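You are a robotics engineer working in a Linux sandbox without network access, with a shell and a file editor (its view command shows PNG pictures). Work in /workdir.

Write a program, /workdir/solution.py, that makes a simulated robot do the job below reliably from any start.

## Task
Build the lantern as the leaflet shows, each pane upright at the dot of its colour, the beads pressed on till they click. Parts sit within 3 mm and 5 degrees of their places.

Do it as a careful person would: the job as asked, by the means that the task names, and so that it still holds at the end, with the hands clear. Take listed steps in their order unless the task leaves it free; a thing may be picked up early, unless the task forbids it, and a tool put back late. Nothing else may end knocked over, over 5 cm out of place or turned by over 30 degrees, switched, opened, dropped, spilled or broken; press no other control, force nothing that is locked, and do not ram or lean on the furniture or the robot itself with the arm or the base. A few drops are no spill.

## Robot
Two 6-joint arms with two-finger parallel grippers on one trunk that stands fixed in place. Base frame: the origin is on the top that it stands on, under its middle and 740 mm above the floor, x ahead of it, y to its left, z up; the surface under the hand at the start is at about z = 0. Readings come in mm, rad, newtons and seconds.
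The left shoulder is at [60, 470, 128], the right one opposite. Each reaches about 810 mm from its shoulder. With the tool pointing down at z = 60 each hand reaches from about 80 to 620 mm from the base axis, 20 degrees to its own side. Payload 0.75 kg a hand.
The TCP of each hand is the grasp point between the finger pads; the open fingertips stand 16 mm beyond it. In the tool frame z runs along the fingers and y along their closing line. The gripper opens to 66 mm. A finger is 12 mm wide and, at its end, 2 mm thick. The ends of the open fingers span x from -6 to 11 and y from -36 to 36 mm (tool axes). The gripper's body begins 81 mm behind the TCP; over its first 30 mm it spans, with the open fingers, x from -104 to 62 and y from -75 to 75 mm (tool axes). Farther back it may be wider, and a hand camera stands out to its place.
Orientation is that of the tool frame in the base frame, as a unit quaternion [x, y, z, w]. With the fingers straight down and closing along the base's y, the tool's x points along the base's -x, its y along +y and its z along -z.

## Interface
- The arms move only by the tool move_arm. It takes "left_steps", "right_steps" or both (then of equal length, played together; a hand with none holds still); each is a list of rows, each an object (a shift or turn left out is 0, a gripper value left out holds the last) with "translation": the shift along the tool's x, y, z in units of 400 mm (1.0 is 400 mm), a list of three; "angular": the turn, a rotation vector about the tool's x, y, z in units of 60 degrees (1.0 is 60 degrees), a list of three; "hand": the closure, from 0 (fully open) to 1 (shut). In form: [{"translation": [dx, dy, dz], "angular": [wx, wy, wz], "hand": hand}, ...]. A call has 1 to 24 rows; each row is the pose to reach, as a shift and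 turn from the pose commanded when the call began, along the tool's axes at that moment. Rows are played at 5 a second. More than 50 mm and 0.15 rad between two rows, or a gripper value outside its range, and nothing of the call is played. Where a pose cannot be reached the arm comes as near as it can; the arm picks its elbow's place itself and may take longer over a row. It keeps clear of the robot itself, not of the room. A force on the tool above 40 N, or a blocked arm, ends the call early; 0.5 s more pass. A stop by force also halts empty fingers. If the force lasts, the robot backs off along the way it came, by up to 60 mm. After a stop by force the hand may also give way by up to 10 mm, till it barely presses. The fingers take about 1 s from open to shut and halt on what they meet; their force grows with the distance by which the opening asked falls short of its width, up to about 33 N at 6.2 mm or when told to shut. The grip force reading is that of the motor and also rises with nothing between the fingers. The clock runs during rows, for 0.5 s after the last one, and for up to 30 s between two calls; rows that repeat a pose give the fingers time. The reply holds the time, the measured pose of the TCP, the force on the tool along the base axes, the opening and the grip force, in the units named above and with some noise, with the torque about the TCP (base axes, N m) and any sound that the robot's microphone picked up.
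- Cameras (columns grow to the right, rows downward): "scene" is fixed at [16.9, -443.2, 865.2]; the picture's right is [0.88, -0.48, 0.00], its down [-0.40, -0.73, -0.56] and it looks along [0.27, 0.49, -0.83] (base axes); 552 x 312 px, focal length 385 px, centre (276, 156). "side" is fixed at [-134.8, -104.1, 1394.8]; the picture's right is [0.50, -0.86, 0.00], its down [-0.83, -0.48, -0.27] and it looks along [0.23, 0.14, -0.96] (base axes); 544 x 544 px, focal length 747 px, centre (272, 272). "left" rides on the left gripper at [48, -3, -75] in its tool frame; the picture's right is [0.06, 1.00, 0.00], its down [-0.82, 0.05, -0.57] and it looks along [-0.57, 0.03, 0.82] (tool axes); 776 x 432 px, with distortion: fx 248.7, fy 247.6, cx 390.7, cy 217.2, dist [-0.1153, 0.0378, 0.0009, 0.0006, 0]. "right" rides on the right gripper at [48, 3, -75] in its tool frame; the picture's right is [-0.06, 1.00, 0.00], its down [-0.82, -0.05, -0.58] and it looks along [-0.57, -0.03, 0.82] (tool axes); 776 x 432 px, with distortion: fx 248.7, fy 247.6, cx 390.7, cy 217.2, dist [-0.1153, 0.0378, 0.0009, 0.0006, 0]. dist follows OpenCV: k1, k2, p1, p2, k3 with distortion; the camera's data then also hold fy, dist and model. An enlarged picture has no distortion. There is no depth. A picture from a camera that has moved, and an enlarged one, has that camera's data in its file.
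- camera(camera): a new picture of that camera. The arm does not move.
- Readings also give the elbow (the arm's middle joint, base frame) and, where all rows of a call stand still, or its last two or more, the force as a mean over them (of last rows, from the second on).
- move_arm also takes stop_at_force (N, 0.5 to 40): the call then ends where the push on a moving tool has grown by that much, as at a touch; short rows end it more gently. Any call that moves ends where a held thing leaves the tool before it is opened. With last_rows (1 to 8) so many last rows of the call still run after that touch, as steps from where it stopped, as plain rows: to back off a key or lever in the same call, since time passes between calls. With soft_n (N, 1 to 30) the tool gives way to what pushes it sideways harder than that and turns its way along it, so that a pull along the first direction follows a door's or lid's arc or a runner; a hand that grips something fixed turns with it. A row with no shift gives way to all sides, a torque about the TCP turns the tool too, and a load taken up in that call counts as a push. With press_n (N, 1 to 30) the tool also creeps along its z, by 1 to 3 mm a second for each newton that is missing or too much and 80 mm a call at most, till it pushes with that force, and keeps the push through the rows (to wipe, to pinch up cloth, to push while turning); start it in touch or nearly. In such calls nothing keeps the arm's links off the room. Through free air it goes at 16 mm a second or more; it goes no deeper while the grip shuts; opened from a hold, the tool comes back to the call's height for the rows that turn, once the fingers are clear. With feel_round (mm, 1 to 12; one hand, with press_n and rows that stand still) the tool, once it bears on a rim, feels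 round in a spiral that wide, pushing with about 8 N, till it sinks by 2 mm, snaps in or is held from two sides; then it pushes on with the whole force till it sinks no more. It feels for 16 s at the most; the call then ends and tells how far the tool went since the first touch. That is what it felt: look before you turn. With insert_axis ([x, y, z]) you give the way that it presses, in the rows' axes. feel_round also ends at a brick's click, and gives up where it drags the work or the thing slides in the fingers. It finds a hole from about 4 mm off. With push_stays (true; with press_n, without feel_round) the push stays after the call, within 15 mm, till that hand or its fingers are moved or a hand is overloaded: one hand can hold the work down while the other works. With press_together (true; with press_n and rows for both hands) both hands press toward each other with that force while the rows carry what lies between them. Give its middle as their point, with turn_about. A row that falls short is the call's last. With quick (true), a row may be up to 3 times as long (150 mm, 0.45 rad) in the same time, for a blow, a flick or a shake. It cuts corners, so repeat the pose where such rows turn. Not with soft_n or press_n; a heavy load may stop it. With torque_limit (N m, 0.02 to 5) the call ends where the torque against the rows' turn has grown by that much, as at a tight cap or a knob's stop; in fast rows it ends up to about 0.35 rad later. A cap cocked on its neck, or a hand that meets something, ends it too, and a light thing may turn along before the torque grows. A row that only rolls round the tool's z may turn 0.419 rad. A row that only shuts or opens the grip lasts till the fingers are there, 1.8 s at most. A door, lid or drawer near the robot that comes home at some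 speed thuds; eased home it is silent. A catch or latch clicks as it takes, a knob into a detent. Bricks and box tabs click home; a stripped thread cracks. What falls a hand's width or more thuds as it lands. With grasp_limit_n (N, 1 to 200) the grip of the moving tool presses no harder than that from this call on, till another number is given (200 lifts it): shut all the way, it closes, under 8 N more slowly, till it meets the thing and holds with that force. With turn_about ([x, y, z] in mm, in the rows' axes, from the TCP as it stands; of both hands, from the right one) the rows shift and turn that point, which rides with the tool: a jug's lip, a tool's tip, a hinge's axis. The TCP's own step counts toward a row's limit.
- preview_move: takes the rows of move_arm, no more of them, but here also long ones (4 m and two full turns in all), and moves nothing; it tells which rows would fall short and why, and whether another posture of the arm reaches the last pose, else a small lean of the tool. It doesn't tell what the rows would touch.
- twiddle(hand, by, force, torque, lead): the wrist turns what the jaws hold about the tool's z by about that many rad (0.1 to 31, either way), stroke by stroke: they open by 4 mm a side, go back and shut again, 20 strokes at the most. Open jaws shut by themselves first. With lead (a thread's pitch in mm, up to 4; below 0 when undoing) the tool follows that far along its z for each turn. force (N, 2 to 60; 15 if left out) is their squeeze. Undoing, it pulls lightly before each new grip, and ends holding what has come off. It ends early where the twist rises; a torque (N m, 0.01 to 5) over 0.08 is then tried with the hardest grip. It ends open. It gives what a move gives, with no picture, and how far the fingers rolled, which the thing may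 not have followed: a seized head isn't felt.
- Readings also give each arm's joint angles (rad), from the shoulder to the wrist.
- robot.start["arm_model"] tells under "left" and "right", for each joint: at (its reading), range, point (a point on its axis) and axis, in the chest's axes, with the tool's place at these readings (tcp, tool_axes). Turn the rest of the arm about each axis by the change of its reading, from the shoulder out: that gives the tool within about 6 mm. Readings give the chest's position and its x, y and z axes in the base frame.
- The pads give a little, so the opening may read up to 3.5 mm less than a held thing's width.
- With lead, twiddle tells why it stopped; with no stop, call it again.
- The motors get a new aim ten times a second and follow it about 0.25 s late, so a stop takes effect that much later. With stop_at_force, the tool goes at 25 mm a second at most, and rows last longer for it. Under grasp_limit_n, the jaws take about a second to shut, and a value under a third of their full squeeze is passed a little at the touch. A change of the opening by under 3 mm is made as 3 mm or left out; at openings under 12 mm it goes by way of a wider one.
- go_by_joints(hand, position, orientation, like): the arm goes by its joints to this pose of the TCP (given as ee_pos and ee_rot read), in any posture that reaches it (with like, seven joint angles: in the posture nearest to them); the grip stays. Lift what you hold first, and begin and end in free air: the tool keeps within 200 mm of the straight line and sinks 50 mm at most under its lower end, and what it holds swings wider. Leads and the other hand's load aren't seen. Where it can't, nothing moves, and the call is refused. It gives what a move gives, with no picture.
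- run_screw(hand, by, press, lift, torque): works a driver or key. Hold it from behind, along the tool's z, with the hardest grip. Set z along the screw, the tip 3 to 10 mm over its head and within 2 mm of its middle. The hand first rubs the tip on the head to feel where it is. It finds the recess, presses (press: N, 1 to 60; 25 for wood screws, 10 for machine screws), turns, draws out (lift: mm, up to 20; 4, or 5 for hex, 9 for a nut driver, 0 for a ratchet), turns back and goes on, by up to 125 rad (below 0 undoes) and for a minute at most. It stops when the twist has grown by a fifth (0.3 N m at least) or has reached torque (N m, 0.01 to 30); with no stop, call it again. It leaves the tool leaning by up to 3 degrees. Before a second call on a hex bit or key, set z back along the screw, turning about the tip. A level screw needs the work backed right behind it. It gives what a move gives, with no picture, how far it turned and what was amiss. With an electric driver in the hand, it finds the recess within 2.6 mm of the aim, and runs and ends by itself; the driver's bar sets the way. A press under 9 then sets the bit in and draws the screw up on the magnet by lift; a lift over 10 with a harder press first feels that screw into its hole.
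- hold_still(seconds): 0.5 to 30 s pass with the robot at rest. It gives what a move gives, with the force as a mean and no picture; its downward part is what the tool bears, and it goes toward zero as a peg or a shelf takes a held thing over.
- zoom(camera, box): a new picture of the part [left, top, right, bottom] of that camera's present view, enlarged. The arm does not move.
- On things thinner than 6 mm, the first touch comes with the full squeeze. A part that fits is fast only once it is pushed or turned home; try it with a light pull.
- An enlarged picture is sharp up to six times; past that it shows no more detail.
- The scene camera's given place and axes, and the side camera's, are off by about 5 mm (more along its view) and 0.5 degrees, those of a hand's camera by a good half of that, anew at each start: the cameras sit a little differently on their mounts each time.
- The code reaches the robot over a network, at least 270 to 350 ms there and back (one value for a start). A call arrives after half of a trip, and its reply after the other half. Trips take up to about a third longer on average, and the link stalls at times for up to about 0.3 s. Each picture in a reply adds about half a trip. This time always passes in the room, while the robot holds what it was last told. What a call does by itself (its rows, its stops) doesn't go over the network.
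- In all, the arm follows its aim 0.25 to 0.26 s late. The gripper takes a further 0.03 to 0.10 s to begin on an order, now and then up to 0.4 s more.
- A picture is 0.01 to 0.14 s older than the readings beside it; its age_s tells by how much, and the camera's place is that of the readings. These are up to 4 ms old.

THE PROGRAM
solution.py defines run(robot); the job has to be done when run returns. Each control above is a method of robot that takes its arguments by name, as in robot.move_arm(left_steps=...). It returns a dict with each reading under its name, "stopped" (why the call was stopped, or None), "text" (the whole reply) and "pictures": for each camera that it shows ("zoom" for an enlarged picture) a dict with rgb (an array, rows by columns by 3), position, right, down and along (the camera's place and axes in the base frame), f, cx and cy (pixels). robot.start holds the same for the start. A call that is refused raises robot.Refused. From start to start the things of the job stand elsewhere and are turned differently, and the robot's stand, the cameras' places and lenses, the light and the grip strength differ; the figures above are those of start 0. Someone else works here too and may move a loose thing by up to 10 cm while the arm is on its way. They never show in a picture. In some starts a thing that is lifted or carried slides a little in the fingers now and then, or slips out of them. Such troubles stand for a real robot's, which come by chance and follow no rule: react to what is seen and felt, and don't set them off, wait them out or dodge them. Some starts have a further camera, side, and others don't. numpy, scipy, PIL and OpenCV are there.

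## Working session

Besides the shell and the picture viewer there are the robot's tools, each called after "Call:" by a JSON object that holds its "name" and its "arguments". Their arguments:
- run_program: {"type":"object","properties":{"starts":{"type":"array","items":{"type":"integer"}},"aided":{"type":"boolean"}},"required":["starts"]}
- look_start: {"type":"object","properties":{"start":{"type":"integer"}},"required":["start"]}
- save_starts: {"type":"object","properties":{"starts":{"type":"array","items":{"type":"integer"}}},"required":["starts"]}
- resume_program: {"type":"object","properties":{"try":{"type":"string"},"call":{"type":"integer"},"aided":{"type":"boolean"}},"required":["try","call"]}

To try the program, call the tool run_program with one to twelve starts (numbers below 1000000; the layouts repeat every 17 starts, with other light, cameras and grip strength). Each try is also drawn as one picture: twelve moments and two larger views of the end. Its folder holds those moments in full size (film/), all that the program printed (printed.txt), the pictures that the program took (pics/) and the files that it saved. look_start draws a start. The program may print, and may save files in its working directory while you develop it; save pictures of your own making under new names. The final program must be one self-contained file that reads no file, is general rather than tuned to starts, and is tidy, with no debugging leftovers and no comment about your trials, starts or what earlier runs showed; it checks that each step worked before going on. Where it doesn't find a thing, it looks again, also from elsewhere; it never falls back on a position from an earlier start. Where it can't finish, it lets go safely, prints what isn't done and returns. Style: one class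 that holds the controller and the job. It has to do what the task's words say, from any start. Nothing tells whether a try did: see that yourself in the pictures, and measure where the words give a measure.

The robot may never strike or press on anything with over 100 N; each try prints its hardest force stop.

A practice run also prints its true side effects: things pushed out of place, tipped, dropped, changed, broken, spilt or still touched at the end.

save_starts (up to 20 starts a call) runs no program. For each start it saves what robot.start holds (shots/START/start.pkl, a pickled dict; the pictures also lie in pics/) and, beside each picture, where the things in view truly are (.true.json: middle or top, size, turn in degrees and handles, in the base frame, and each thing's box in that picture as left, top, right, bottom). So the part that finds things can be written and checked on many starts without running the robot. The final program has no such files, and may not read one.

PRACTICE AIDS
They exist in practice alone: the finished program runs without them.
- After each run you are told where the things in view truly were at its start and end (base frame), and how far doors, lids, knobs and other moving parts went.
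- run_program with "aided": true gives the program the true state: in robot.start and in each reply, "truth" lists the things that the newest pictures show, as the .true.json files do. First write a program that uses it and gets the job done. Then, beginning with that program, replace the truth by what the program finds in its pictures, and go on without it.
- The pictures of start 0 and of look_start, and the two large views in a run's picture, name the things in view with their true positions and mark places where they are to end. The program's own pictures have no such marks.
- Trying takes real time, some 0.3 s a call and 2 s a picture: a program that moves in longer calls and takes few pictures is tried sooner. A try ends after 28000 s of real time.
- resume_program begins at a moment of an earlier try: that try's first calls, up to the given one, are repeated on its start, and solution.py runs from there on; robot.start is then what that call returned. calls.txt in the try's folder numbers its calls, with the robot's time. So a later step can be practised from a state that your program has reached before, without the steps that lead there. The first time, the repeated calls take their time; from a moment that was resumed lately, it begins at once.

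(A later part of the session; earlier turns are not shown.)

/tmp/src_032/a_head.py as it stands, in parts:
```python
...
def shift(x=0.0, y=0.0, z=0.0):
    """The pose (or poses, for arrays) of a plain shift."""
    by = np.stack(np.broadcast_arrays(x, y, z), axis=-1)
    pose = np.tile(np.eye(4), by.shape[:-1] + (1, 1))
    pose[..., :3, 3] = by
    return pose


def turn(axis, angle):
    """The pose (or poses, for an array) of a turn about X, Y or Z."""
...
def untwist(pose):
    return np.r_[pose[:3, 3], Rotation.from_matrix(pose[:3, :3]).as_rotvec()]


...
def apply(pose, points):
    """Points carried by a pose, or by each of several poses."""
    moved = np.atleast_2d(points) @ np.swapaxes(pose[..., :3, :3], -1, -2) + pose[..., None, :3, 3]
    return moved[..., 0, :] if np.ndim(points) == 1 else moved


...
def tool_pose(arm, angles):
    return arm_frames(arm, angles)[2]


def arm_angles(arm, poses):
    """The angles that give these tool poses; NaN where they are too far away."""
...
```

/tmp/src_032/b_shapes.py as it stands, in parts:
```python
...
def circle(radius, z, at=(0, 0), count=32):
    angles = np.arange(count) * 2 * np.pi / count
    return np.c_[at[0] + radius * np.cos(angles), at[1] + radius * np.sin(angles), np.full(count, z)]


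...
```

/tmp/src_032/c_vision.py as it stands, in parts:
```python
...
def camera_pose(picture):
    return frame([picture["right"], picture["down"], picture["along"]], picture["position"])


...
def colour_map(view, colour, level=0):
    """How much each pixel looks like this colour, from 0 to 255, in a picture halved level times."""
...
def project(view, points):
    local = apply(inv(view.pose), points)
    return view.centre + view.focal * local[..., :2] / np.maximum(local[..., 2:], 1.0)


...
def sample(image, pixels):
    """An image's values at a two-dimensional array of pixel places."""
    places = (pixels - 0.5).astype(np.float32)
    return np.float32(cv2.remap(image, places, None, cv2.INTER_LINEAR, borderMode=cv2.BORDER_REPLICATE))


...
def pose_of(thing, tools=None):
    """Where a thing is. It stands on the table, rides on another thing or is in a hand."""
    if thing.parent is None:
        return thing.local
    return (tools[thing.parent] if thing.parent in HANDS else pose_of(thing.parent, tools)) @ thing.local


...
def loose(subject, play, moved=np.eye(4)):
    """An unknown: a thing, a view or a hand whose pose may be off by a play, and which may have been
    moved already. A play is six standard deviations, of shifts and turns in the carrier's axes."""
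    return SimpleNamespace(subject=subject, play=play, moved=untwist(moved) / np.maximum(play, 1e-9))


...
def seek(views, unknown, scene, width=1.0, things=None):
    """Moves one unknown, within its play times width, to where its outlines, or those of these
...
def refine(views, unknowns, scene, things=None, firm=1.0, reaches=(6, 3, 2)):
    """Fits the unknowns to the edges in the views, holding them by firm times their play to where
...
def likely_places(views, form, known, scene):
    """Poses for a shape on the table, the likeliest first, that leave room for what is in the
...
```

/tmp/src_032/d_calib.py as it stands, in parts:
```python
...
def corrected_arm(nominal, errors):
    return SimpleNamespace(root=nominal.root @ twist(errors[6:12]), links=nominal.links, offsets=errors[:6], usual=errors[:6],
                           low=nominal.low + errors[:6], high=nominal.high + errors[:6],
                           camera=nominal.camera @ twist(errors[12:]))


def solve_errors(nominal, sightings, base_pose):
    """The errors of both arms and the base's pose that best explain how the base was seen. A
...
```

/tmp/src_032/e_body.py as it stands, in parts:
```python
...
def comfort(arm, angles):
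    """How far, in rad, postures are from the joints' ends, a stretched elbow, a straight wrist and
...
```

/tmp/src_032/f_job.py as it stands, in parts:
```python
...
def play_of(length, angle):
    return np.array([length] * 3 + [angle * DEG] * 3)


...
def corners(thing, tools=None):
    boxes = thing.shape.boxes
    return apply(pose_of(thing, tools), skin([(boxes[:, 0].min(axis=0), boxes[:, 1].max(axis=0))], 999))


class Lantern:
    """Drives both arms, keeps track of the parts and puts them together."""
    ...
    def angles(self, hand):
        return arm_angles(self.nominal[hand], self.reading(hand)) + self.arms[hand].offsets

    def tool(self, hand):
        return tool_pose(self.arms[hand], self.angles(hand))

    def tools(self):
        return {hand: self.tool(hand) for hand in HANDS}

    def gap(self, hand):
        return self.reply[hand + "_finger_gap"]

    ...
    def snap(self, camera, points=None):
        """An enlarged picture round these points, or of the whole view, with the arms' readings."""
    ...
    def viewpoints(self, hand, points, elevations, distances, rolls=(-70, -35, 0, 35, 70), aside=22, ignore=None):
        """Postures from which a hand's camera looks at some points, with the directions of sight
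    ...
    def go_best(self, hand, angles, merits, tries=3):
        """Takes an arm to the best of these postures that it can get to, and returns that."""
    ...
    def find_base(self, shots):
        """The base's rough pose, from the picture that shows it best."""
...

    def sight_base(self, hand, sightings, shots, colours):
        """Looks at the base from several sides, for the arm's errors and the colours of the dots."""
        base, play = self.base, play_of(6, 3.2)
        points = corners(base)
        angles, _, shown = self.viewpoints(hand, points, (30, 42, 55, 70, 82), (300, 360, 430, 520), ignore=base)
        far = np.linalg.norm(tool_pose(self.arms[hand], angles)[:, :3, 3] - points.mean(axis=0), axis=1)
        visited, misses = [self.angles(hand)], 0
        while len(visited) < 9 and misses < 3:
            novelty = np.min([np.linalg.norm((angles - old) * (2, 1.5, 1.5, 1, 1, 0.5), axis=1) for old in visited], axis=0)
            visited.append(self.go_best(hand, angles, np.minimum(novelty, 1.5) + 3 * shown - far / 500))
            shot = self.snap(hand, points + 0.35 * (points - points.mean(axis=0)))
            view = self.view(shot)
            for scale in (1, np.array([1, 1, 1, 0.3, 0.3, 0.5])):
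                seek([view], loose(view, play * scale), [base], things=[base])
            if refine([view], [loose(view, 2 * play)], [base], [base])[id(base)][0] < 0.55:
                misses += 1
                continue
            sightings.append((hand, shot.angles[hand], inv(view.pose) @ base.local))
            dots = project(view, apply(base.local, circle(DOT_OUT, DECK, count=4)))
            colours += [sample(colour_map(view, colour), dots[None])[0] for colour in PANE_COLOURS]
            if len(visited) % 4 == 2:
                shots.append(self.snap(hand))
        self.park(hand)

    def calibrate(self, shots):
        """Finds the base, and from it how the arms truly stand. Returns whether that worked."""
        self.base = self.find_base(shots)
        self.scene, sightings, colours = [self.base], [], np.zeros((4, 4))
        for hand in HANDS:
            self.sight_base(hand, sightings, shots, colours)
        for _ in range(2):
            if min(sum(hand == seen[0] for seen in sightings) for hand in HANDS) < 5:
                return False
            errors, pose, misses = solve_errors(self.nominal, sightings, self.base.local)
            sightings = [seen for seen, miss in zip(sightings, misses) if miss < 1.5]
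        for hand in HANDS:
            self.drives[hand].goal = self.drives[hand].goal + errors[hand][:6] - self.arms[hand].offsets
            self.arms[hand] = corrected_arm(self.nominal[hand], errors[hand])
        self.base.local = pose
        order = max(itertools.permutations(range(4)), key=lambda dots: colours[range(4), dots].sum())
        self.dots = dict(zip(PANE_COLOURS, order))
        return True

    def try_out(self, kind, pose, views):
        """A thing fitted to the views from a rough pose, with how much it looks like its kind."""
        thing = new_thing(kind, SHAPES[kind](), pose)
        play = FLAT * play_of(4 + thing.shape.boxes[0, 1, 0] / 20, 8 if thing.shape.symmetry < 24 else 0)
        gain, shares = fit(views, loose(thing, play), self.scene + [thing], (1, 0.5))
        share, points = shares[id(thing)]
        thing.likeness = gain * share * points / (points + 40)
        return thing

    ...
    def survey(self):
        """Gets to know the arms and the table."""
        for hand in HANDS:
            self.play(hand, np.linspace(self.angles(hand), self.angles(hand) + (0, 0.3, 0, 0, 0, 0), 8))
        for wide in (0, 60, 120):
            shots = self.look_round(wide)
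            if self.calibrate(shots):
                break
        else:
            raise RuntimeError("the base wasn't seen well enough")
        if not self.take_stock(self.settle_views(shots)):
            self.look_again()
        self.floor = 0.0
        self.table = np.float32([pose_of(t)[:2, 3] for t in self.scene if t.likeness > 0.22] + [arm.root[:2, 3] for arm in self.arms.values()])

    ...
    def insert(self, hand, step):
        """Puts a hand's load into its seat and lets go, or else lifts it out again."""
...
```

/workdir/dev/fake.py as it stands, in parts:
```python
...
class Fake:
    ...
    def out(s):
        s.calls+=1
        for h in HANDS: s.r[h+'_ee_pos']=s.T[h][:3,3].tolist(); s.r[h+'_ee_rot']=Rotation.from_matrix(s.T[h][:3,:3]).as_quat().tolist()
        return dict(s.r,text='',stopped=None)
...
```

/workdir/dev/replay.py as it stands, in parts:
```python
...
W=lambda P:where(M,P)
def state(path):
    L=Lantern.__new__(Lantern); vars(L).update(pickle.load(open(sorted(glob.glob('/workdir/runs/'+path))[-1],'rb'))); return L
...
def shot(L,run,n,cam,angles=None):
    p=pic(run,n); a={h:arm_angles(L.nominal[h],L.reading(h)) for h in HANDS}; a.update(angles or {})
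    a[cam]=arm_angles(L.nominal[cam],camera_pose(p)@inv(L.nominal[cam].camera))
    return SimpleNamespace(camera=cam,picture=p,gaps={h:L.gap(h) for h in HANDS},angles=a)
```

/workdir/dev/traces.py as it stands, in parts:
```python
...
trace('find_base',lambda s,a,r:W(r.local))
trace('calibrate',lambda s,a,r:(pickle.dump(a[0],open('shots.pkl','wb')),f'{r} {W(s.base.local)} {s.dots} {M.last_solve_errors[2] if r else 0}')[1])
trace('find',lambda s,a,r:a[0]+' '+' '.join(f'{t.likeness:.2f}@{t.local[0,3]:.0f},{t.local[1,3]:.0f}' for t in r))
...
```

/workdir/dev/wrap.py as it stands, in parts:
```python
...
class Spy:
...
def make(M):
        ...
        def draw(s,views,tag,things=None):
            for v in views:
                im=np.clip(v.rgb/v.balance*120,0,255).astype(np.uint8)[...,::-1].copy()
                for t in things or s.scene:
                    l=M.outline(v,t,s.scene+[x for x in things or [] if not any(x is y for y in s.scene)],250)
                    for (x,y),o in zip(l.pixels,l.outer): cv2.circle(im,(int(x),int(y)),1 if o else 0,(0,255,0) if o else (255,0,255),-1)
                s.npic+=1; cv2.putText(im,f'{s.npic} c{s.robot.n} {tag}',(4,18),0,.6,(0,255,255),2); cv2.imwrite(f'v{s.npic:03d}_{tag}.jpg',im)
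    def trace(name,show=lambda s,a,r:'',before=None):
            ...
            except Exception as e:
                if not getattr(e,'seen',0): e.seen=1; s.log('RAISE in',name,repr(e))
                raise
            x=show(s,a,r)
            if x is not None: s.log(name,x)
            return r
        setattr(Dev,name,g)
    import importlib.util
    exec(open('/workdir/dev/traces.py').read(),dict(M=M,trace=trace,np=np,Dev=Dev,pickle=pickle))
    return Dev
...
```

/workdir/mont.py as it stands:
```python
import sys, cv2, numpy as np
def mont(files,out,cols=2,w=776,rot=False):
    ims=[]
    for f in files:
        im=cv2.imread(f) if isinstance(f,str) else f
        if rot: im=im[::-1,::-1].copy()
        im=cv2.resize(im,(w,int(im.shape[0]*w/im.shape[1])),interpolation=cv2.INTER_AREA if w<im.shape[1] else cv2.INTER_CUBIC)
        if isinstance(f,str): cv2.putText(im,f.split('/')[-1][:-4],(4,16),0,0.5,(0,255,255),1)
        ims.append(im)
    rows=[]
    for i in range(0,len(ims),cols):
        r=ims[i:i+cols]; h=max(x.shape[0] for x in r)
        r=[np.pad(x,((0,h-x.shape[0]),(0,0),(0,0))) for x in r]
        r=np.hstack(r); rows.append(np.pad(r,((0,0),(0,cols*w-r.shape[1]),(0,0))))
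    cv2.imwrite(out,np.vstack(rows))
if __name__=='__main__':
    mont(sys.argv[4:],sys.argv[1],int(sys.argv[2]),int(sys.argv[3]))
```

View /workdir/runs/032_start38/film.png

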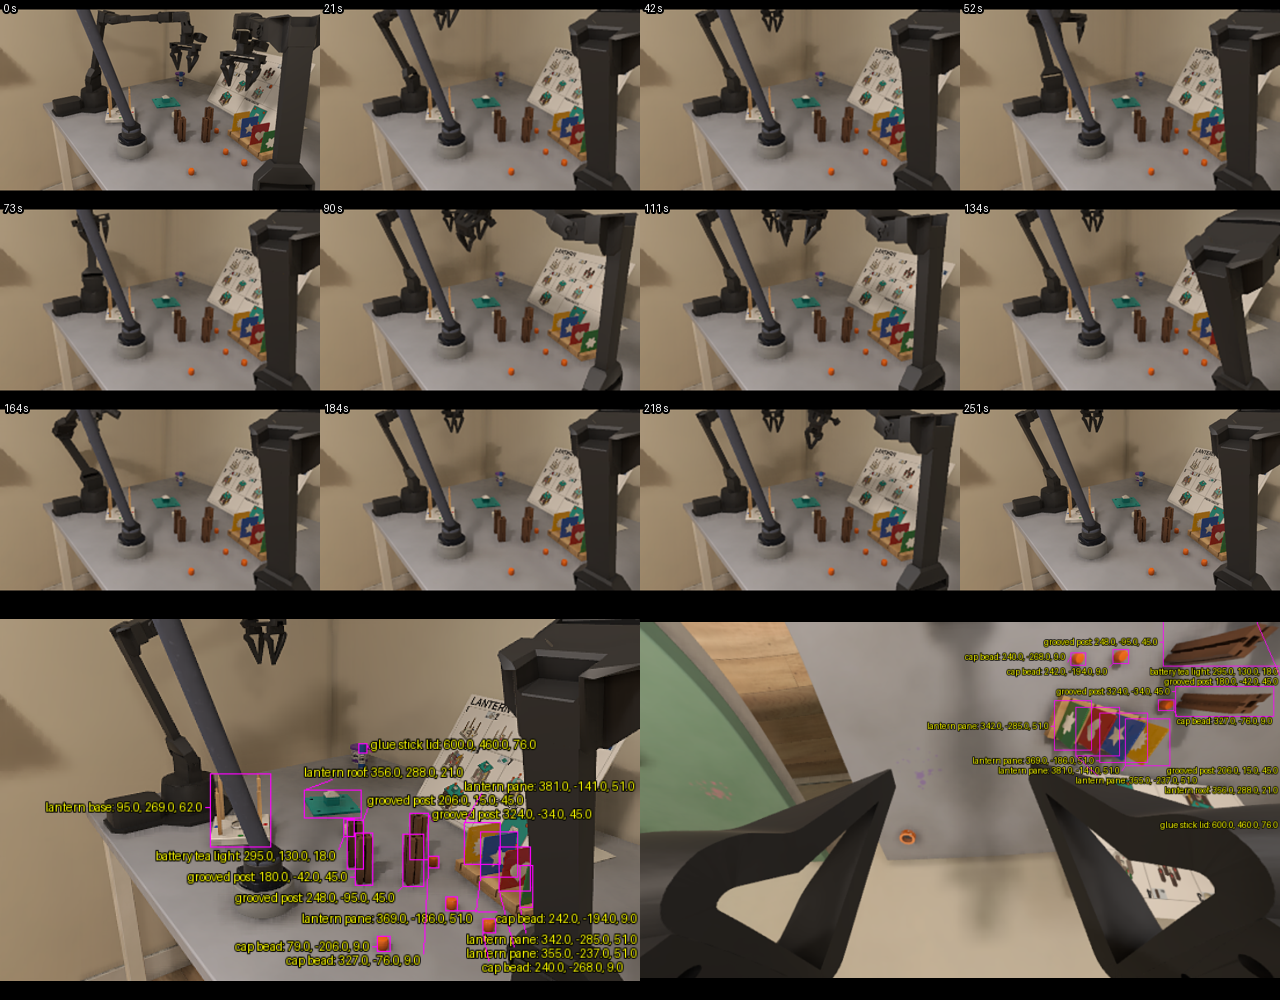

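```bash
cd /workdir; R=runs/032_start38; ls $R/pics | grep png | tr '\n' ' '; python3 mont.py m1.png 5 310 $(ls $R/pics/*zoom.png | sed -n 1,30p) > /dev/null; dev/lg 032_start23 . 160 | awk '$1>=552 && $1<=590' | sed -E 's/ (ro|pa|po|li|ba|be)[0-9]+\/[0-9]+//g'; sed -n '549,553p' runs/032_start23/calls.txt | cut -c1-200; cat dev/evalstock.py | head -30
```

```text
000_left.png 000_right.png 000_scene.png 000_side.png 009_zoom.png 011_zoom.png 014_zoom.png 016_zoom.png 020_zoom.png 023_zoom.png 025_zoom.png 029_zoom.png 030_zoom.png 034_zoom.png 036_zoom.png 039_zoom.png 041_zoom.png 042_zoom.png 045_zoom.png 047_zoom.png 050_zoom.png 054_zoom.png 055_zoom.png 058_zoom.png 061_zoom.png 065_zoom.png 068_zoom.png 069_zoom.png 071_zoom.png 074_zoom.png 076_zoom.png 079_zoom.png 081_zoom.png 084_zoom.png 086_zoom.png 090_zoom.png 092_zoom.png 094_zoom.png 098_zoom.png 099_zoom.png 102_zoom.png 104_zoom.png 108_zoom.png 110_zoom.png 111_zoom.png 113_zoom.png 116_zoom.png 118_zoom.png 123_zoom.png 124_zoom.png 128_zoom.png 130_zoom.png 132_zoom.png 135_zoom.png 136_zoom.png 138_zoom.png 140_zoom.png 143_zoom.png 145_zoom.png 147_zoom.png 150_zoom.png 152_zoom.png 157_zoom.png 552 NOTE move_arm stopped in row 12 (left hand): the held thing left the tool; the commanded pose is now the measured one ['stopped in row 12 (left hand): the h
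552 RAISE in travel RuntimeError('the left arm was stopped on its way')
552 CHECKPOINT trouble real 1114 cpu 50
570 follow_base (352.3 185.4 0|0 0 75.8)
570 find leaflet 0.31@534,132
570 find block 0.74@362,-171
570 find_panes 
570 find roof 0.53@447,500
570 find bead 0.38@222,83 0.41@153,111 0.39@170,40 0.35@295,-1
570 take_stock True
570 CHECKPOINT recovered real 1141 cpu 55
570 choose roof left at (446.6 499.5 0|0 0 74.6) tilt 10
573 locate roof True gain 0.73 (445.8 500.2 0|0 0 74.7)
577 close_on gap 33.0 force 29.2 (-4.0 0 26.8|0.6 169.8 -0.2)
578 CHECKPOINT took_roof real 1152 cpu 55
586 measure True part (0 0.3 2.8|0 0.6 0.1) base (0.1 -1.0 0|0 0 0.5) wr [-0.7 0.6 1.1] S93 [1.4, -0
586 CHECKPOINT lined real 1174 cpu 57
589 measure True part (0 0 0.1|0 0 0) base (-0.4 -0.3 0|0 0 0.1) wr [0.3 0.1 -0.5] S86 [0.8, -0.2, -0.6
590 poise 0.7 (0.4 -0.4 16.9|0 0.1 -0.2) F 0 -1 3
549 1141.7 s move_arm
550 1143.4 s move_arm
551 1145.4 s move_arm
552 1149.5 s move_arm
553 1150.8 s move_arm
import sys; sys.path.insert(0,'/workdir/dev')
from evalfit import *
for run in sys.argv[1:]:
    L=state(f'{run}/ck_*_survey*'); upgrade(L); old=list(L.scene); shots=pickle.load(open(f'/workdir/runs/{run}/shots.pkl','rb')); t0=time.time()
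    b=L.find_base(shots[:7]); L.scene=[L.base]
    ok=L.take_stock(L.settle_views(shots))
    d=lambda t:min(np.linalg.norm((pose_of(t)-pose_of(o))[:3,3]) for o in old if o.kind==t.kind) if any(o.kind==t.kind for o in old) else -1
    print(run,ok,f'base {d(b):.0f}',' '.join(f'{t.kind[:2]}{t.likeness:.2f}'+(f'!{d(t):.0f}' if abs(d(t))>2 or d(t)<0 else '') for t in L.scene[1:]),f'{time.time()-t0:.0f}s',flush=True)
```

View /workdir/m1.png

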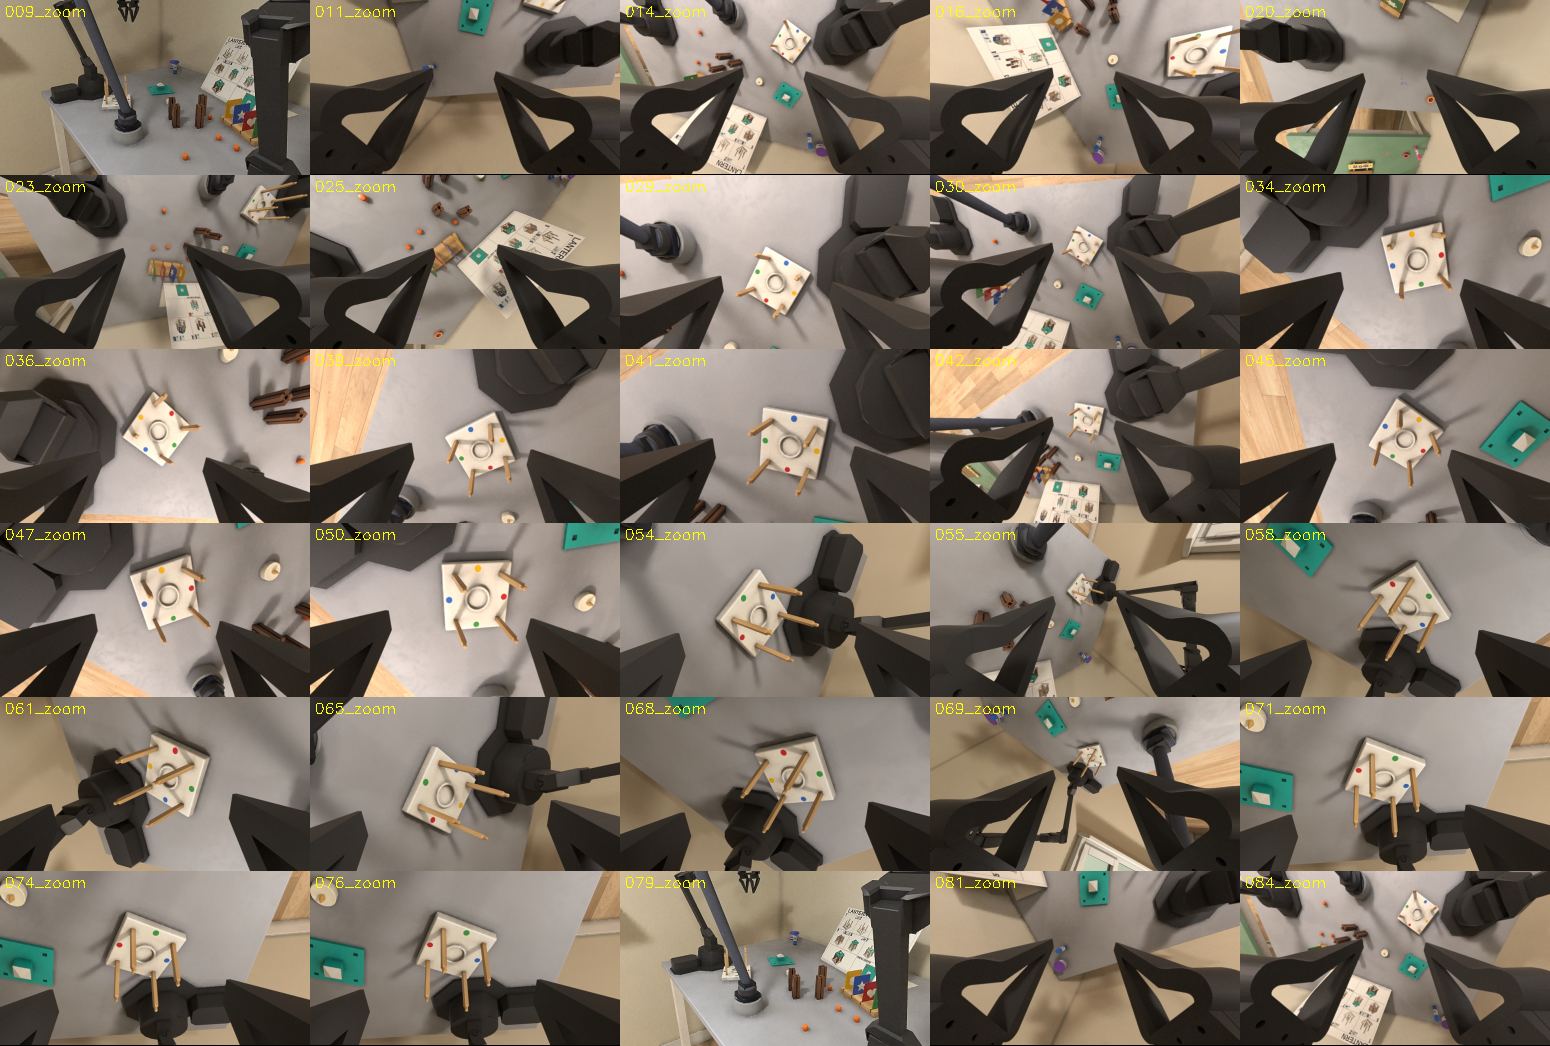

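```bash
cd /workdir; cat > dev/evalsight.py <<'E'
import sys; sys.path.insert(0,'/workdir/dev')
from replay import *
from fake import Fake
def pics(run):
    for f in sorted(glob.glob(f'/workdir/runs/{run}/pics/*.json')):
        p=json.load(open(f)); p['rgb']=cv2.imread(f[:-4]+'png')[...,::-1].copy(); yield os.path.basename(f)[:-5],p
def load(run):
    S=int(run.split('start')[1]); it=pics(run); start={}
    for _ in range(4):
        n,p=next(it)
        if n.startswith('000'): start[n[4:]]=p
    L=state(f'{run}/ck_*survey*') if glob.glob(f'/workdir/runs/{run}/ck_*survey*') else None
    if L is None:
        F=Fake.__new__(Fake); F.start=pickle.load(open(f'/workdir/shots/{S}/start.pkl','rb')); L=Lantern(F)
    L.arms={h:corrected_arm(L.nominal[h],0*ERROR_PLAY) for h in HANDS}
    park={h:arm_angles(L.arms[h],shift(290,L.arms[h].root[1,3],350)@turn(Y,np.pi)) for h in HANDS}
    shots=[]; hand='left'
    for n,p in pics(run):
        if n.startswith('000'): continue
        if len(shots) and np.allclose(p['position'],start['scene']['position'],atol=1): break
        k=len(shots); 
        if k==0: shots.append(SimpleNamespace(camera='scene',picture=p,gaps=dict(left=66,right=66),angles=park)); continue
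        best=None
        for h in HANDS:
            a=arm_angles(L.nominal[h],camera_pose(p)@inv(L.nominal[h].camera))
            if np.isfinite(a).all():
                c=comfort(L.arms[h],a[None])[0]; 
        h='left' if k<4 else 'right' if k<7 else 'left' if k<17 else 'right'
        shots.append(SimpleNamespace(camera=h,picture=p,gaps=dict(left=66,right=66),angles={**park,h:arm_angles(L.nominal[h],camera_pose(p)@inv(L.nominal[h].camera))}))
        if k==26: break
    return L,shots
def old(L,shot):
    view=L.view(shot); base=L.base; play=play_of(6,3.2)
    for scale in (1, np.array([1, 1, 1, 0.3, 0.3, 0.5])): seek([view], loose(view, play * scale), [base], things=[base])
    return refine([view], [loose(view, 2 * play)], [base], [base])[id(base)][0],view
def new(L,shot):
    view=L.view(shot); base=L.base; play=play_of(6,3.2)
    poses=next(likely_places([view],base.shape,{},[]))@turn(Z,np.arange(4)*QUARTER)
    seen=max(poses,key=lambda p:np.trace(inv(base.local)@p)); view.pose=base.local@inv(seen)@view.pose
    seek([view],loose(view,play*(1,1,1,.3,.3,2)),[base],things=[base])
    for scale in (np.array([2, 2, 1, 0.5, 0.5, 0.5]), np.array([1, 1, 1, 0.3, 0.3, 0.5])): seek([view], loose(view, play * scale), [base], things=[base])
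    return refine([view], [loose(view, 2 * play)], [base], [base])[id(base)][0],view
if __name__=='__main__':
  for run in sys.argv[1:]:
    L,shots=load(run); L.base=L.find_base(shots[:7]); print(run,W(L.base.local)); L.scene=[L.base]
    for f in (old,new):
        t0=time.time(); out=[]
        for s in shots[7:]:
            if s.picture['f']<300: continue
            sh,v=f(L,s); out.append(f'{s.camera[0]}{100*sh:.0f}/{np.degrees(np.linalg.norm(untwist(inv(L.view(s).pose)@v.pose)[3:])):.1f}')
        print(' ',f.__name__,*out,f'{time.time()-t0:.0f}s')
E
ls shots | tr '\n' ' '; head -c 400 runs/032_start38/pics/029_zoom.json; head -c 400 runs/032_start38/pics/030_zoom.json
```

```text
0 1 10 11 12 13 14 15 16 2 3 4 5 6 7 8 9 {"position": [67.3, 349.9, 420.2], "right": [0.0329, 0.9927, -0.1167], "down": [0.9607, 0.0009, 0.2778], "along": [0.2758, -0.1212, -0.9535], "f": 407.7, "cx": 401.3, "cy": 341.4, "age_s": 0.123}{"position": [67.2, 349.9, 420.2], "right": [0.0329, 0.9927, -0.1166], "down": [0.9607, 0.0008, 0.2777], "along": [0.2757, -0.1211, -0.9536], "f": 231.8, "cx": 390.5, "cy": 220.0, "age_s": 0.112}
```

Call:
{"name": "save_starts", "arguments": {"starts": [38]}}

```text
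shots/38: start.pkl, pics/000_scene.true.json, pics/000_right.true.json, pics/000_left.true.json, pics/000_side.true.json
```

```bash
cd /workdir; export OMP_NUM_THREADS=1; python3 dev/evalsight.py 032_start38 032_start50 032_start37 032_start34 > /tmp/e1 2>&1 & python3 dev/evalsight.py 032_start23 032_start24 032_start27 032_start29 > /tmp/e2 2>&1; wait; cat /tmp/e1 /tmp/e2
```

```text
032_start38 (82.2 298.6 0.0|0.0 0.0 62.9)
  old l66/4.8 l75/3.4 l83/2.9 l68/4.2 l74/4.4 l57/3.2 l56/3.1 l55/3.5 r89/1.7 r85/0.6 r86/1.1 r91/1.3 r83/1.2 r93/0.9 r93/1.2 r90/1.1 1s
  new l69/4.8 l74/3.5 l0/2.9 l79/3.9 l79/4.4 l75/3.6 l0/2.9 l81/3.0 r90/2.1 r86/0.6 r85/1.0 r88/1.2 r81/1.1 r92/1.4 r93/1.1 r90/1.1 4s
032_start50 (85.3 222.6 0.0|0.0 0.0 1.4)
  old l86/1.0 l85/0.6 l88/0.6 l85/0.7 l86/0.4 l84/1.0 l88/0.3 l90/0.9 r83/3.1 r86/2.5 r84/2.8 r80/2.4 r85/3.0 r83/1.8 r79/3.1 r73/2.8 1s
  new l84/1.0 l87/0.6 l92/0.6 l86/0.8 l86/0.4 l85/1.0 l88/0.3 l91/0.9 r82/3.1 r86/2.5 r84/2.7 r82/2.3 r85/3.0 r87/2.0 r80/3.1 r75/2.8 4s
032_start37 (195.5 41.3 0.0|0.0 0.0 64.0)
  old l77/2.8 l76/2.6 l75/2.0 l69/2.8 l82/3.1 l74/2.4 l77/2.6 l76/2.2 r85/2.2 r86/1.5 r88/1.7 r89/2.4 r95/1.1 r80/1.2 r89/1.5 r95/0.8 1s
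  new l75/2.8 l78/2.7 l76/2.0 l68/2.8 l82/3.1 l75/2.3 l77/2.6 l77/2.2 r90/2.7 r86/1.5 r87/1.7 r89/2.4 r95/1.0 r81/1.2 r89/1.6 r94/0.8 4s
032_start34 (323.2 44.6 0.0|0.0 0.0 66.8)
  old l94/5.2 l76/6.8 l92/5.6 l96/5.8 l85/5.3 l75/5.4 l86/6.5 l88/5.6 r84/0.6 r91/0.8 r97/0.7 r87/0.8 r93/0.4 r90/0.9 r91/1.0 r94/0.5 1s
  new l94/5.3 l81/6.7 l93/5.7 l93/5.6 l43/2.8 l73/5.5 l0/5.4 l89/5.6 r84/0.5 r93/0.7 r94/0.8 r0/6.8 r92/0.4 r89/0.8 r95/1.1 r84/1.2 4s
032_start23 (374.2 175.0 0.0|0.0 0.0 73.3)
  old l86/7.2 l91/6.8 l79/6.3 l90/6.5 l79/7.3 l94/6.5 l85/7.6 l89/7.5 r88/1.4 r96/0.9 r92/0.8 r87/1.4 r87/0.9 r92/1.4 r91/1.0 r89/1.0 1s
  new l0/7.6 l93/6.8 l79/6.3 l91/6.5 l79/7.3 l94/6.4 l85/7.6 l90/7.5 r89/1.3 r97/0.9 r90/0.9 r86/1.4 r86/0.9 r93/1.4 r92/1.2 r87/1.0 4s
032_start24 (444.9 -73.2 0.0|0.0 0.0 18.8)
  old l99/1.0 l95/2.0 l92/0.9 l96/2.3 l97/1.4 l95/1.8 l96/0.9 l96/1.3 r87/4.2 r88/3.8 r96/3.9 r97/3.7 r98/4.6 r87/4.0 r96/4.3 r97/3.7 1s
  new l95/1.1 l94/1.9 l90/0.9 l96/2.4 l96/1.4 l96/1.9 l95/1.0 l97/1.2 r85/4.2 r88/3.8 r97/3.9 r98/3.7 r0/3.8 r89/4.0 r94/4.2 r0/3.8 4s
032_start27 (223.4 87.4 0.0|0.0 0.0 80.2)
  old l92/2.9 l94/2.6 l85/2.6 l85/2.4 l80/2.3 l87/2.9 l90/2.9 l88/2.6 r84/2.3 r82/2.4 r79/2.0 r78/2.1 r79/2.3 r84/2.5 r80/2.0 r72/2.3 1s
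  new l94/2.9 l94/2.6 l86/2.6 l84/2.4 l79/2.3 l87/2.9 l89/2.8 l87/2.6 r83/2.4 r83/2.3 r77/2.1 r75/2.0 r82/2.3 r83/2.5 r78/1.9 r73/2.2 4s
032_start29 (350.0 109.6 0.0|0.0 0.0 -2.8)
  old l89/2.4 l94/1.5 l93/2.8 l94/1.2 l94/1.6 l89/1.5 l95/2.2 l90/2.7 r92/6.1 r97/6.3 r85/6.4 r91/5.5 r86/5.7 r88/6.2 r89/6.0 r90/6.0 1s
  new l90/2.4 l94/1.4 l94/2.8 l93/1.1 l94/1.5 l89/1.5 l95/2.1 l93/2.7 r92/6.1 r97/6.3 r0/2.8 r91/5.5 r0/2.8 r87/6.2 r86/6.0 r94/5.9 4s
```

```bash
cd /workdir; cat > /tmp/a.py <<'E'
import sys; sys.path.insert(0,'/workdir/dev')
from evalsight import *
L,shots=load(sys.argv[1]); L.base=L.find_base(shots[:7]); L.scene=[L.base]; S=[]; ims=[]
for s in shots[7:]:
    if s.picture['f']<300: continue
    sh,v=old(L,s); S.append((s.camera,s.angles[s.camera],inv(v.pose)@L.base.local)); im=draw(v,[L.base],k=100)
    c=project(v,apply(L.base.local,np.array([0,0,50.]))).astype(int); im=cv2.copyMakeBorder(im,150,150,150,150,0)[c[1]:c[1]+300,c[0]:c[0]+300]; cv2.imwrite(f'/tmp/s{len(S)}.png',im)
e,pose,miss=solve_errors(L.nominal,S,L.base.local); print(miss,W(pose),{h:x/ERROR_PLAY for h,x in e.items()}, L.balance)
mont('m1.png',4,390,[f'/tmp/s{i}.png' for i in range(1,9)]) if 0 else os.system('python3 mont.py m1.png 4 390 '+' '.join(f'/tmp/s{i}.png' for i in range(1,9)))
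E
OMP_NUM_THREADS=1 python3 /tmp/a.py 032_start38
```

```text
[0.76 0.82 0.43 1.21 0.68 4.58 5.08 5.17 0.43 0.12 0.32 0.24 0.13 0.34 0.36 0.19] (97.0 266.7 0.0|0.0 0.0 60.8) {'left': array([-0.34, -0.28, -0.38, -0.98, -0.92, -0.81, -0.12,  0.36,  0.2 ,  0.37, -0.73, -0.2 ,  0.6 , -0.09, -0.02,  1.6 , -0.5 , -0.52]), 'right': array([-0.  ,  0.85, -0.65, -0.25,  0.21,  0.65,  0.09, -0.29,  0.03, -0.4 , -0.15, -0.  , -0.34, -0.87,  0.8 ,  0.81,  0.65,  0.58])} {'left': array([146., 135., 126.], dtype=float32), 'right': array([132., 123., 114.], dtype=float32), 'scene': array([120., 116., 112.], dtype=float32)}
```

View /workdir/m1.png

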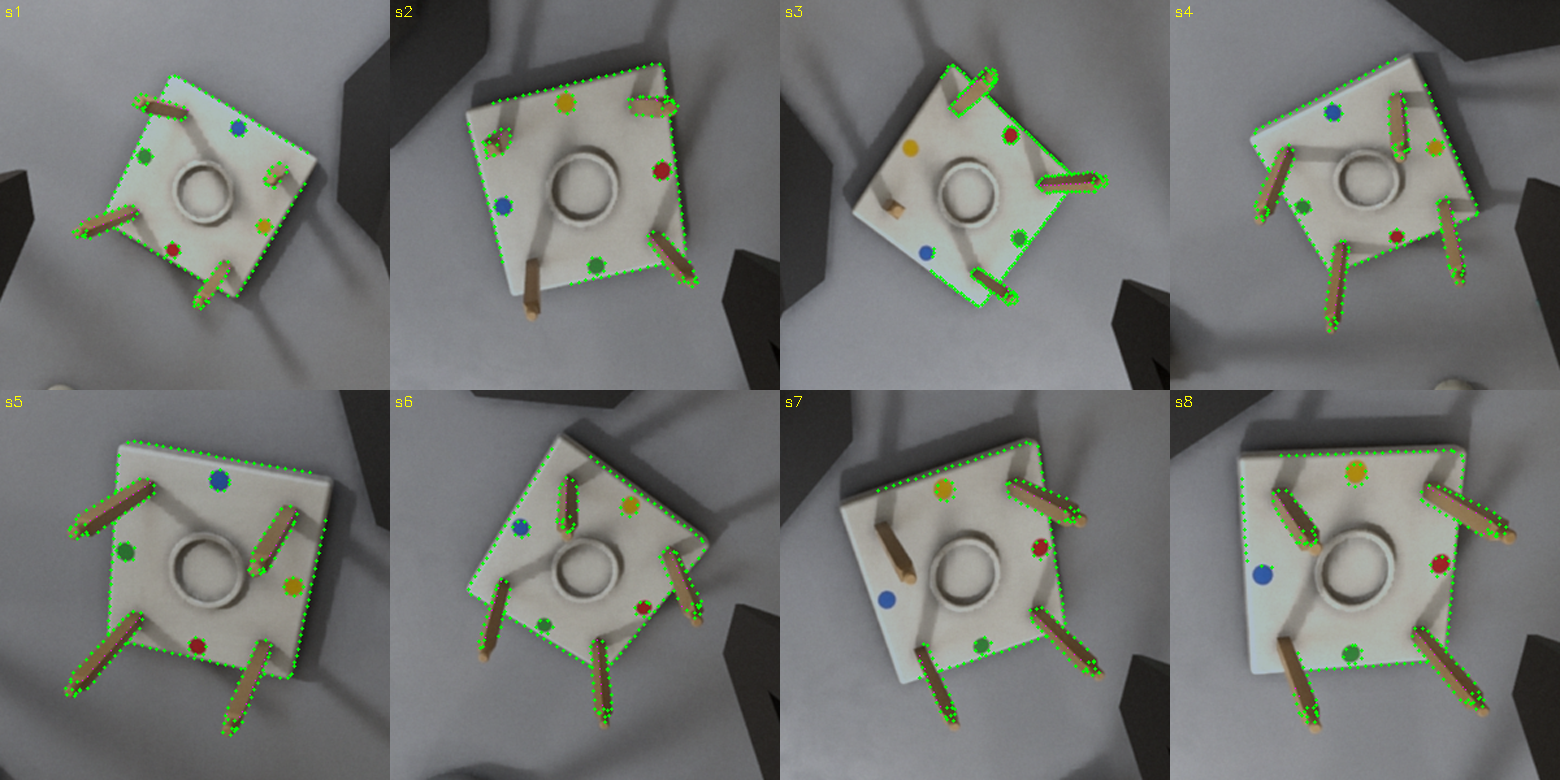

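```bash
cd /workdir; python3 - <<'E'
f='src/f_job.py'
s=open(f).read()
i=s.index('    def sight_base('); j=s.index('    def try_out(')
s=s[:i]+'''    def look_at_base(self, hand, shots):
        """Close pictures of the base from several sides. Two of the whole view are added to shots."""
        points = corners(self.base)
        angles, _, shown = self.viewpoints(hand, points, (30, 42, 55, 70, 82), (300, 360, 430, 520), ignore=self.base)
        far = np.linalg.norm(tool_pose(self.arms[hand], angles)[:, :3, 3] - points.mean(axis=0), axis=1)
        visited, close = [self.angles(hand)], []
        for count in range(8):
            novelty = np.min([np.linalg.norm((angles - old) * (2, 1.5, 1.5, 1, 1, 0.5), axis=1) for old in visited], axis=0)
            visited.append(self.go_best(hand, angles, np.minimum(novelty, 1.5) + 3 * shown - far / 500))
            close.append(self.snap(hand, points + 0.35 * (points - points.mean(axis=0))))
            if count % 4 == 0:
                shots.append(self.snap(hand))
        self.park(hand)
        return close

    def sight_base(self, shot, play):
        """A picture's view, moved within a play till it shows the base where that stands; or None."""
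        view, scene = self.view(shot), [self.base]
        view.robot = [] if play[0] > 5 else view.robot
        for scale in (1, np.array([1, 1, 1, 0.3, 0.3, 0.5])):
            seek([view], loose(view, play * scale), scene, things=scene)
        return view if refine([view], [loose(view, play_of(12, 6))], scene, scene)[id(self.base)][0] > 0.55 else None

    def adopt(self, errors):
        for hand in HANDS:
            self.drives[hand].goal = self.drives[hand].goal + errors[hand][:6] - self.arms[hand].offsets
            self.arms[hand] = corrected_arm(self.nominal[hand], errors[hand])

    def calibrate(self, close):
        """Finds out from close pictures of the base how it and the arms truly stand, and the colours
        of its dots. Returns whether that worked."""
        for play, limit in ((play_of(8, 3.2), 30), (play_of(4, 1), 1.5), (play_of(2, 0.5), 1.5)):
            pairs = [(shot, view) for shot in close if (view := self.sight_base(shot, play))]
            if min(sum(shot.camera == hand for shot, _ in pairs) for hand in HANDS) < 4:
                self.adopt(dict.fromkeys(HANDS, 0 * ERROR_PLAY))
                return False
            dots = apply(self.base.local, circle(DOT_OUT, DECK, count=4))
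            sightings = [(shot.camera, shot.angles[shot.camera], inv(view.pose) @ self.base.local) for shot, view in pairs]
            errors, self.base.local, misses = solve_errors(self.nominal, sightings, self.base.local)
            self.adopt(errors)
            close = [shot for shot in close if not any(shot is other and miss > limit for (other, _), miss in zip(pairs, misses))]
        colours = np.array([sum(sample(colour_map(view, colour), project(view, dots)[None])[0] for _, view in pairs) for colour in PANE_COLOURS])
        self.dots = dict(zip(PANE_COLOURS, max(itertools.permutations(range(4)), key=lambda order: colours[range(4), order].sum())))
        return True

'''+s[j:]
a='''            if self.calibrate(shots):
                break
'''
assert a in s
s=s.replace(a,'''            self.base = self.find_base(shots)
            self.scene = [self.base]
            if self.calibrate([shot for hand in HANDS for shot in self.look_at_base(hand, shots)]):
                break
''')
open(f,'w').write(s)
s=open('dev/traces.py').read()
s=s.replace("trace('calibrate',lambda s,a,r:(pickle.dump(a[0],open('shots.pkl','wb')),f'{r} {W(s.base.local)} {s.dots} {M.last_solve_errors[2] if r else 0}')[1])","trace('calibrate',lambda s,a,r:f'{r} {W(s.base.local)} {s.dots} {M.last_solve_errors[2] if r else 0}')")
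open('dev/traces.py','w').write(s)
E
cat > dev/evalcal.py <<'E'
import sys; sys.path.insert(0,'/workdir/dev')
from evalsight import *
import re
T=[tuple(eval(m[1])[:2])+(float(m[2]),) for m in re.finditer(r'lantern base (\[.*?\]) \[.*?\] (\S+)',open('/workdir/truth_all.txt').read())]
f=M.solve_errors
def g(*a): r=f(*a); print('   ',len(r[2]),W(r[1]),np.round(np.sort(r[2])[::-1][:5],1),f'med {np.median(r[2]):.2f}'); return r
M.solve_errors=g
for run in sys.argv[1:]:
    L,shots=load(run); was=(W(L.base.local),L.dots) if L.base else ''; L.base=L.find_base(shots[:7]); L.scene=[L.base]
    print(run,'true',T[int(run.split('start')[1])%17],'was',was)
    print('   ',L.calibrate([s for s in shots[7:] if s.picture['f']>300]),L.dots)
E
export OMP_NUM_THREADS=1; python3 dev/evalcal.py 032_start38 032_start50 032_start37 032_start34 031_start21 > /tmp/e1 2>&1 & python3 dev/evalcal.py 032_start23 032_start24 032_start27 032_start29 031_start33 > /tmp/e2 2>&1; wait; cat /tmp/e1 /tmp/e2 | sed 's/ 0.0|0.0 0.0//g; s/ 0.0|-*0.0 -*0.0//g'
```

```text
032_start38 true (95.0, 269.0, 61.0) was 
    16 (98.1 265.8 60.4) [1.7 1.6 0.7 0.7 0.5] med 0.41
    16 (98.0 266.3 60.4) [0.6 0.5 0.5 0.4 0.4] med 0.23
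    16 (98.0 266.1 60.3) [0.6 0.6 0.5 0.4 0.4] med 0.28
    True {'green': 2, 'blue': 1, 'red': 3, 'yellow': 0}
032_start50 true (90.0, 223.0, 0.0) was ('(89.8 223.2 -0.3)', {'green': 2, 'blue': 1, 'red': 3, 'yellow': 0})
    16 (89.7 222.9 -0.4) [0.5 0.5 0.4 0.4 0.4] med 0.28
    16 (88.4 223.2 -0.4) [0.5 0.4 0.4 0.3 0.3] med 0.24
    16 (88.6 223.0 -0.4) [0.5 0.3 0.3 0.3 0.3] med 0.23
    True {'green': 2, 'blue': 1, 'red': 3, 'yellow': 0}
032_start37 true (187.0, 47.0, -23.0) was ('(184.0 47.3 67.6)', {'green': 1, 'blue': 0, 'red': 2, 'yellow': 3})
    16 (184.8 47.4 67.6) [0.5 0.5 0.4 0.3 0.3] med 0.23
    16 (185.1 47.6 67.7) [0.4 0.4 0.3 0.3 0.3] med 0.24
    16 (184.9 47.5 67.6) [0.4 0.3 0.3 0.3 0.3] med 0.23
    True {'green': 1, 'blue': 0, 'red': 2, 'yellow': 3}
032_start34 true (320.0, 52.0, 156.0) was ('(316.3 53.2 66.8)', {'green': 3, 'blue': 2, 'red': 0, 'yellow': 1})
    16 (316.7 52.8 66.8) [5.1 4.  2.6 0.6 0.5] med 0.47
    16 (316.8 52.9 66.8) [5.  3.8 2.9 0.6 0.6] med 0.43
    13 (316.4 53.0 66.9) [0.7 0.5 0.5 0.5 0.4] med 0.27
    True {'green': 3, 'blue': 2, 'red': 0, 'yellow': 1}
031_start21 true (95.0, 269.0, 61.0) was ('(98.5 267.3 60.7)', {'green': 2, 'blue': 1, 'red': 3, 'yellow': 0})
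    16 (100.7 268.2 60.3) [3.6 1.8 1.1 0.6 0.5] med 0.41
    16 (99.2 268.5 60.6) [4.1 0.6 0.6 0.5 0.5] med 0.36
    15 (98.5 267.8 60.5) [0.6 0.6 0.5 0.4 0.4] med 0.26
    True {'green': 2, 'blue': 1, 'red': 3, 'yellow': 0}
032_start23 true (358.0, 186.0, 75.0) was ('(353.9 185.7 75.5)', {'green': 2, 'blue': 1, 'red': 3, 'yellow': 0})
    16 (354.9 186.1 75.5) [0.7 0.7 0.5 0.4 0.4] med 0.29
    16 (354.2 185.8 75.4) [0.7 0.5 0.4 0.4 0.4] med 0.31
    16 (354.0 186.0 75.3) [0.8 0.7 0.5 0.5 0.4] med 0.31
    True {'green': 2, 'blue': 1, 'red': 3, 'yellow': 0}
032_start24 true (430.0, -70.0, -73.0) was ('(424.6 -71.7 16.9)', {'green': 1, 'blue': 0, 'red': 2, 'yellow': 3})
    16 (425.5 -71.7 17.0) [0.6 0.4 0.4 0.3 0.3] med 0.19
    16 (425.4 -71.7 17.0) [0.5 0.5 0.4 0.3 0.3] med 0.23
    16 (425.8 -71.9 17.0) [0.5 0.5 0.3 0.3 0.3] med 0.22
    True {'green': 1, 'blue': 0, 'red': 2, 'yellow': 3}
032_start27 true (225.0, 78.0, -10.0) was ('(221.5 79.3 80.4)', {'green': 1, 'blue': 0, 'red': 2, 'yellow': 3})
    16 (221.6 79.2 80.4) [0.4 0.4 0.3 0.3 0.3] med 0.23
    16 (221.7 79.3 80.4) [0.4 0.4 0.4 0.3 0.3] med 0.23
    16 (221.4 79.2 80.4) [0.5 0.4 0.3 0.3 0.3] med 0.22
    True {'green': 1, 'blue': 0, 'red': 2, 'yellow': 3}
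032_start29 true (357.0, 113.0, -90.0) was ('(358.4 115.4 0.3)', {'green': 1, 'blue': 0, 'red': 2, 'yellow': 3})
    16 (358.1 115.4 0.3) [0.5 0.4 0.3 0.3 0.3] med 0.21
    16 (358.7 115.6 0.2) [0.4 0.4 0.3 0.2 0.2] med 0.19
    16 (357.8 115.5 0.3) [0.5 0.4 0.3 0.3 0.3] med 0.20
    True {'green': 1, 'blue': 0, 'red': 2, 'yellow': 3}
031_start33 true (90.0, 223.0, 0.0) was ('(89.9 225.2 -0.1)', {'green': 2, 'blue': 1, 'red': 3, 'yellow': 0})
    16 (89.2 225.5 -0.2) [0.7 0.6 0.4 0.4 0.3] med 0.27
    16 (89.5 225.1 -0.1) [1.1 1.1 0.7 0.5 0.4] med 0.29
    16 (89.3 225.3 -0.3) [0.7 0.6 0.5 0.4 0.4] med 0.25
    True {'green': 2, 'blue': 1, 'red': 3, 'yellow': 0}
```

```bash
cd /workdir; sed -i 's/        view.robot = \[\] if play\[0\] > 5 else view.robot/        view.robot = []/' src/f_job.py; OMP_NUM_THREADS=1 python3 dev/evalcal.py 032_start38 032_start34 031_start33 | grep -v '^    16.*med.*XX' | sed 's/ 0.0|0.0 0.0//g' | cut -c1-110 | awk 'NR%5==4'; grep -l "left the tool" runs/*/*.txt; for r in runs/03[12]*; do echo $(basename $r) $(grep -c 'took_' $r/log.txt) $(grep -B1 'CHECKPOINT lined' $r/log.txt | grep measure | sed -E 's/.*part \(([-0-9.]+) ([-0-9.]+) ([-0-9.]+)\|([-0-9.]+) ([-0-9.]+).*/\1 \3 \5/' | awk '{d=sqrt($1*$1+$2*$2); printf "%d ", d+0.5}'); done; grep -h "left the tool" runs/0[012]*/*.txt | cut -c1-150 | head
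```

```text
    16 (98.0 266.1 60.3) [0.6 0.6 0.5 0.4 0.4] med 0.28
    13 (316.4 53.0 66.9) [0.7 0.5 0.5 0.5 0.4] med 0.27
    16 (89.3 225.3 -0.3) [0.7 0.6 0.5 0.4 0.4] med 0.25
runs/026_start2/log.txt
runs/032_start23/log.txt
031_start14 14 1 1 1 1 1 2 3 3 4 1 1 1 2 0
031_start17 15 0 1 1 1 1 2 3 1 2 3 2 1 1 1 1 1
031_start19 14 2 1 1 1 1 2 1 5 4 2 2 2 1 1
031_start20 6 1 0 1 1 1 1
031_start21 15 3 1 2 3 2 2 8 6 7 3 2 2 3 2
031_start22 14 1 1 2 2 1 1 0 1 3 4 2 1 2 1
031_start25 14 2 0 1 1 1 0 1 1 1 0 1 2 0 1
031_start26 14 1 1 1 1 1 2 2 3 2 1 1 1 1 0
031_start28 14 2 2 1 1 1 2 2 2 1 6 2 2 1 1
031_start33 6 2 1 1 1 2
032_start23 15 2 2 0 0 1 2 1 3 1 3 3 2 2 2
032_start24 17 6 5 1 1 1 1 1 3 1 0 1 2 2 1 2
032_start27 15 2 1 1 1 1 3 2 2 1 1 2 2 4 2
032_start29 14 1 1 1 1 1 3 1 2 2 1 3 1 1 0
032_start34 14 0 1 1 0 1 1 1 2 3 0 0 1 0 1 1
032_start37 15 1 0 1 2 5 1 1 1 2 1 2 6 1 2 2 2
032_start38 0
032_start50 14 2 2 2 0 0 1 2 1 2 1 1 1 2 1
[921 1914s]   NOTE move_arm stopped in row 5 (left hand): the held thing left the tool; the commanded pose is now the measured one ['heard: thud', 'st
```

```bash
cd /workdir; cat > /tmp/a.py <<'E'
import sys; sys.path.insert(0,'/workdir/dev')
from replay import *
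L=state('032_start23/ck_0551*'); print(W(L.tool('left')),W(pose_of(L.load('left'),L.tools())))
L=state('032_start23/ck_0552_tr*'); print(W(L.tool('left')),W(pose_of(L.load('left'),L.tools())),L.gap('left'),L.reply['text'][-400:])
E
python3 /tmp/a.py; ls -d runs/0[12]*/ | wc -l;  for r in runs/0[12]*; do n=$(grep -c 'took_' $r/log.txt 2>/dev/null); [ "${n:-0}" -gt 7 ] && echo -n "$(basename $r):$n "; done
```

```text
(369.1 591.0 62.9|-94.3 -143.8 -8.3) (368.4 593.0 36.1|-0.2 -0.1 23.2)
(447.9 471.3 116.4|-150.3 -89.1 -27.6) (453.2 474.7 90.3|5.5 -7.9 -29.4) 0.0  65.5
right_gripper_force: 0.0
right_joint angles: [0.009, -0.36, 0.0, 1.51, -0.042, 1.981, 0.047]
right_elbow: [10.0, -469.9, 430.0]
left joints allow a turn about the tool's z of: [1.222, -4.712]
chest position: [0.1, -0.1, 128.1]
chest axes: [[1.0, 0.0, 0.0], [0.0, 1.0, 0.0], [0.0, 0.0, 1.0]]
stopped in row 12 (left hand): the held thing left the tool; the commanded pose is now the measured one
44
021_start5:8 021_start7:9 021_start9:14 026_start1:14 026_start13:17 026_start16:16 026_start2:17 026_start5:14 026_start7:16 
```

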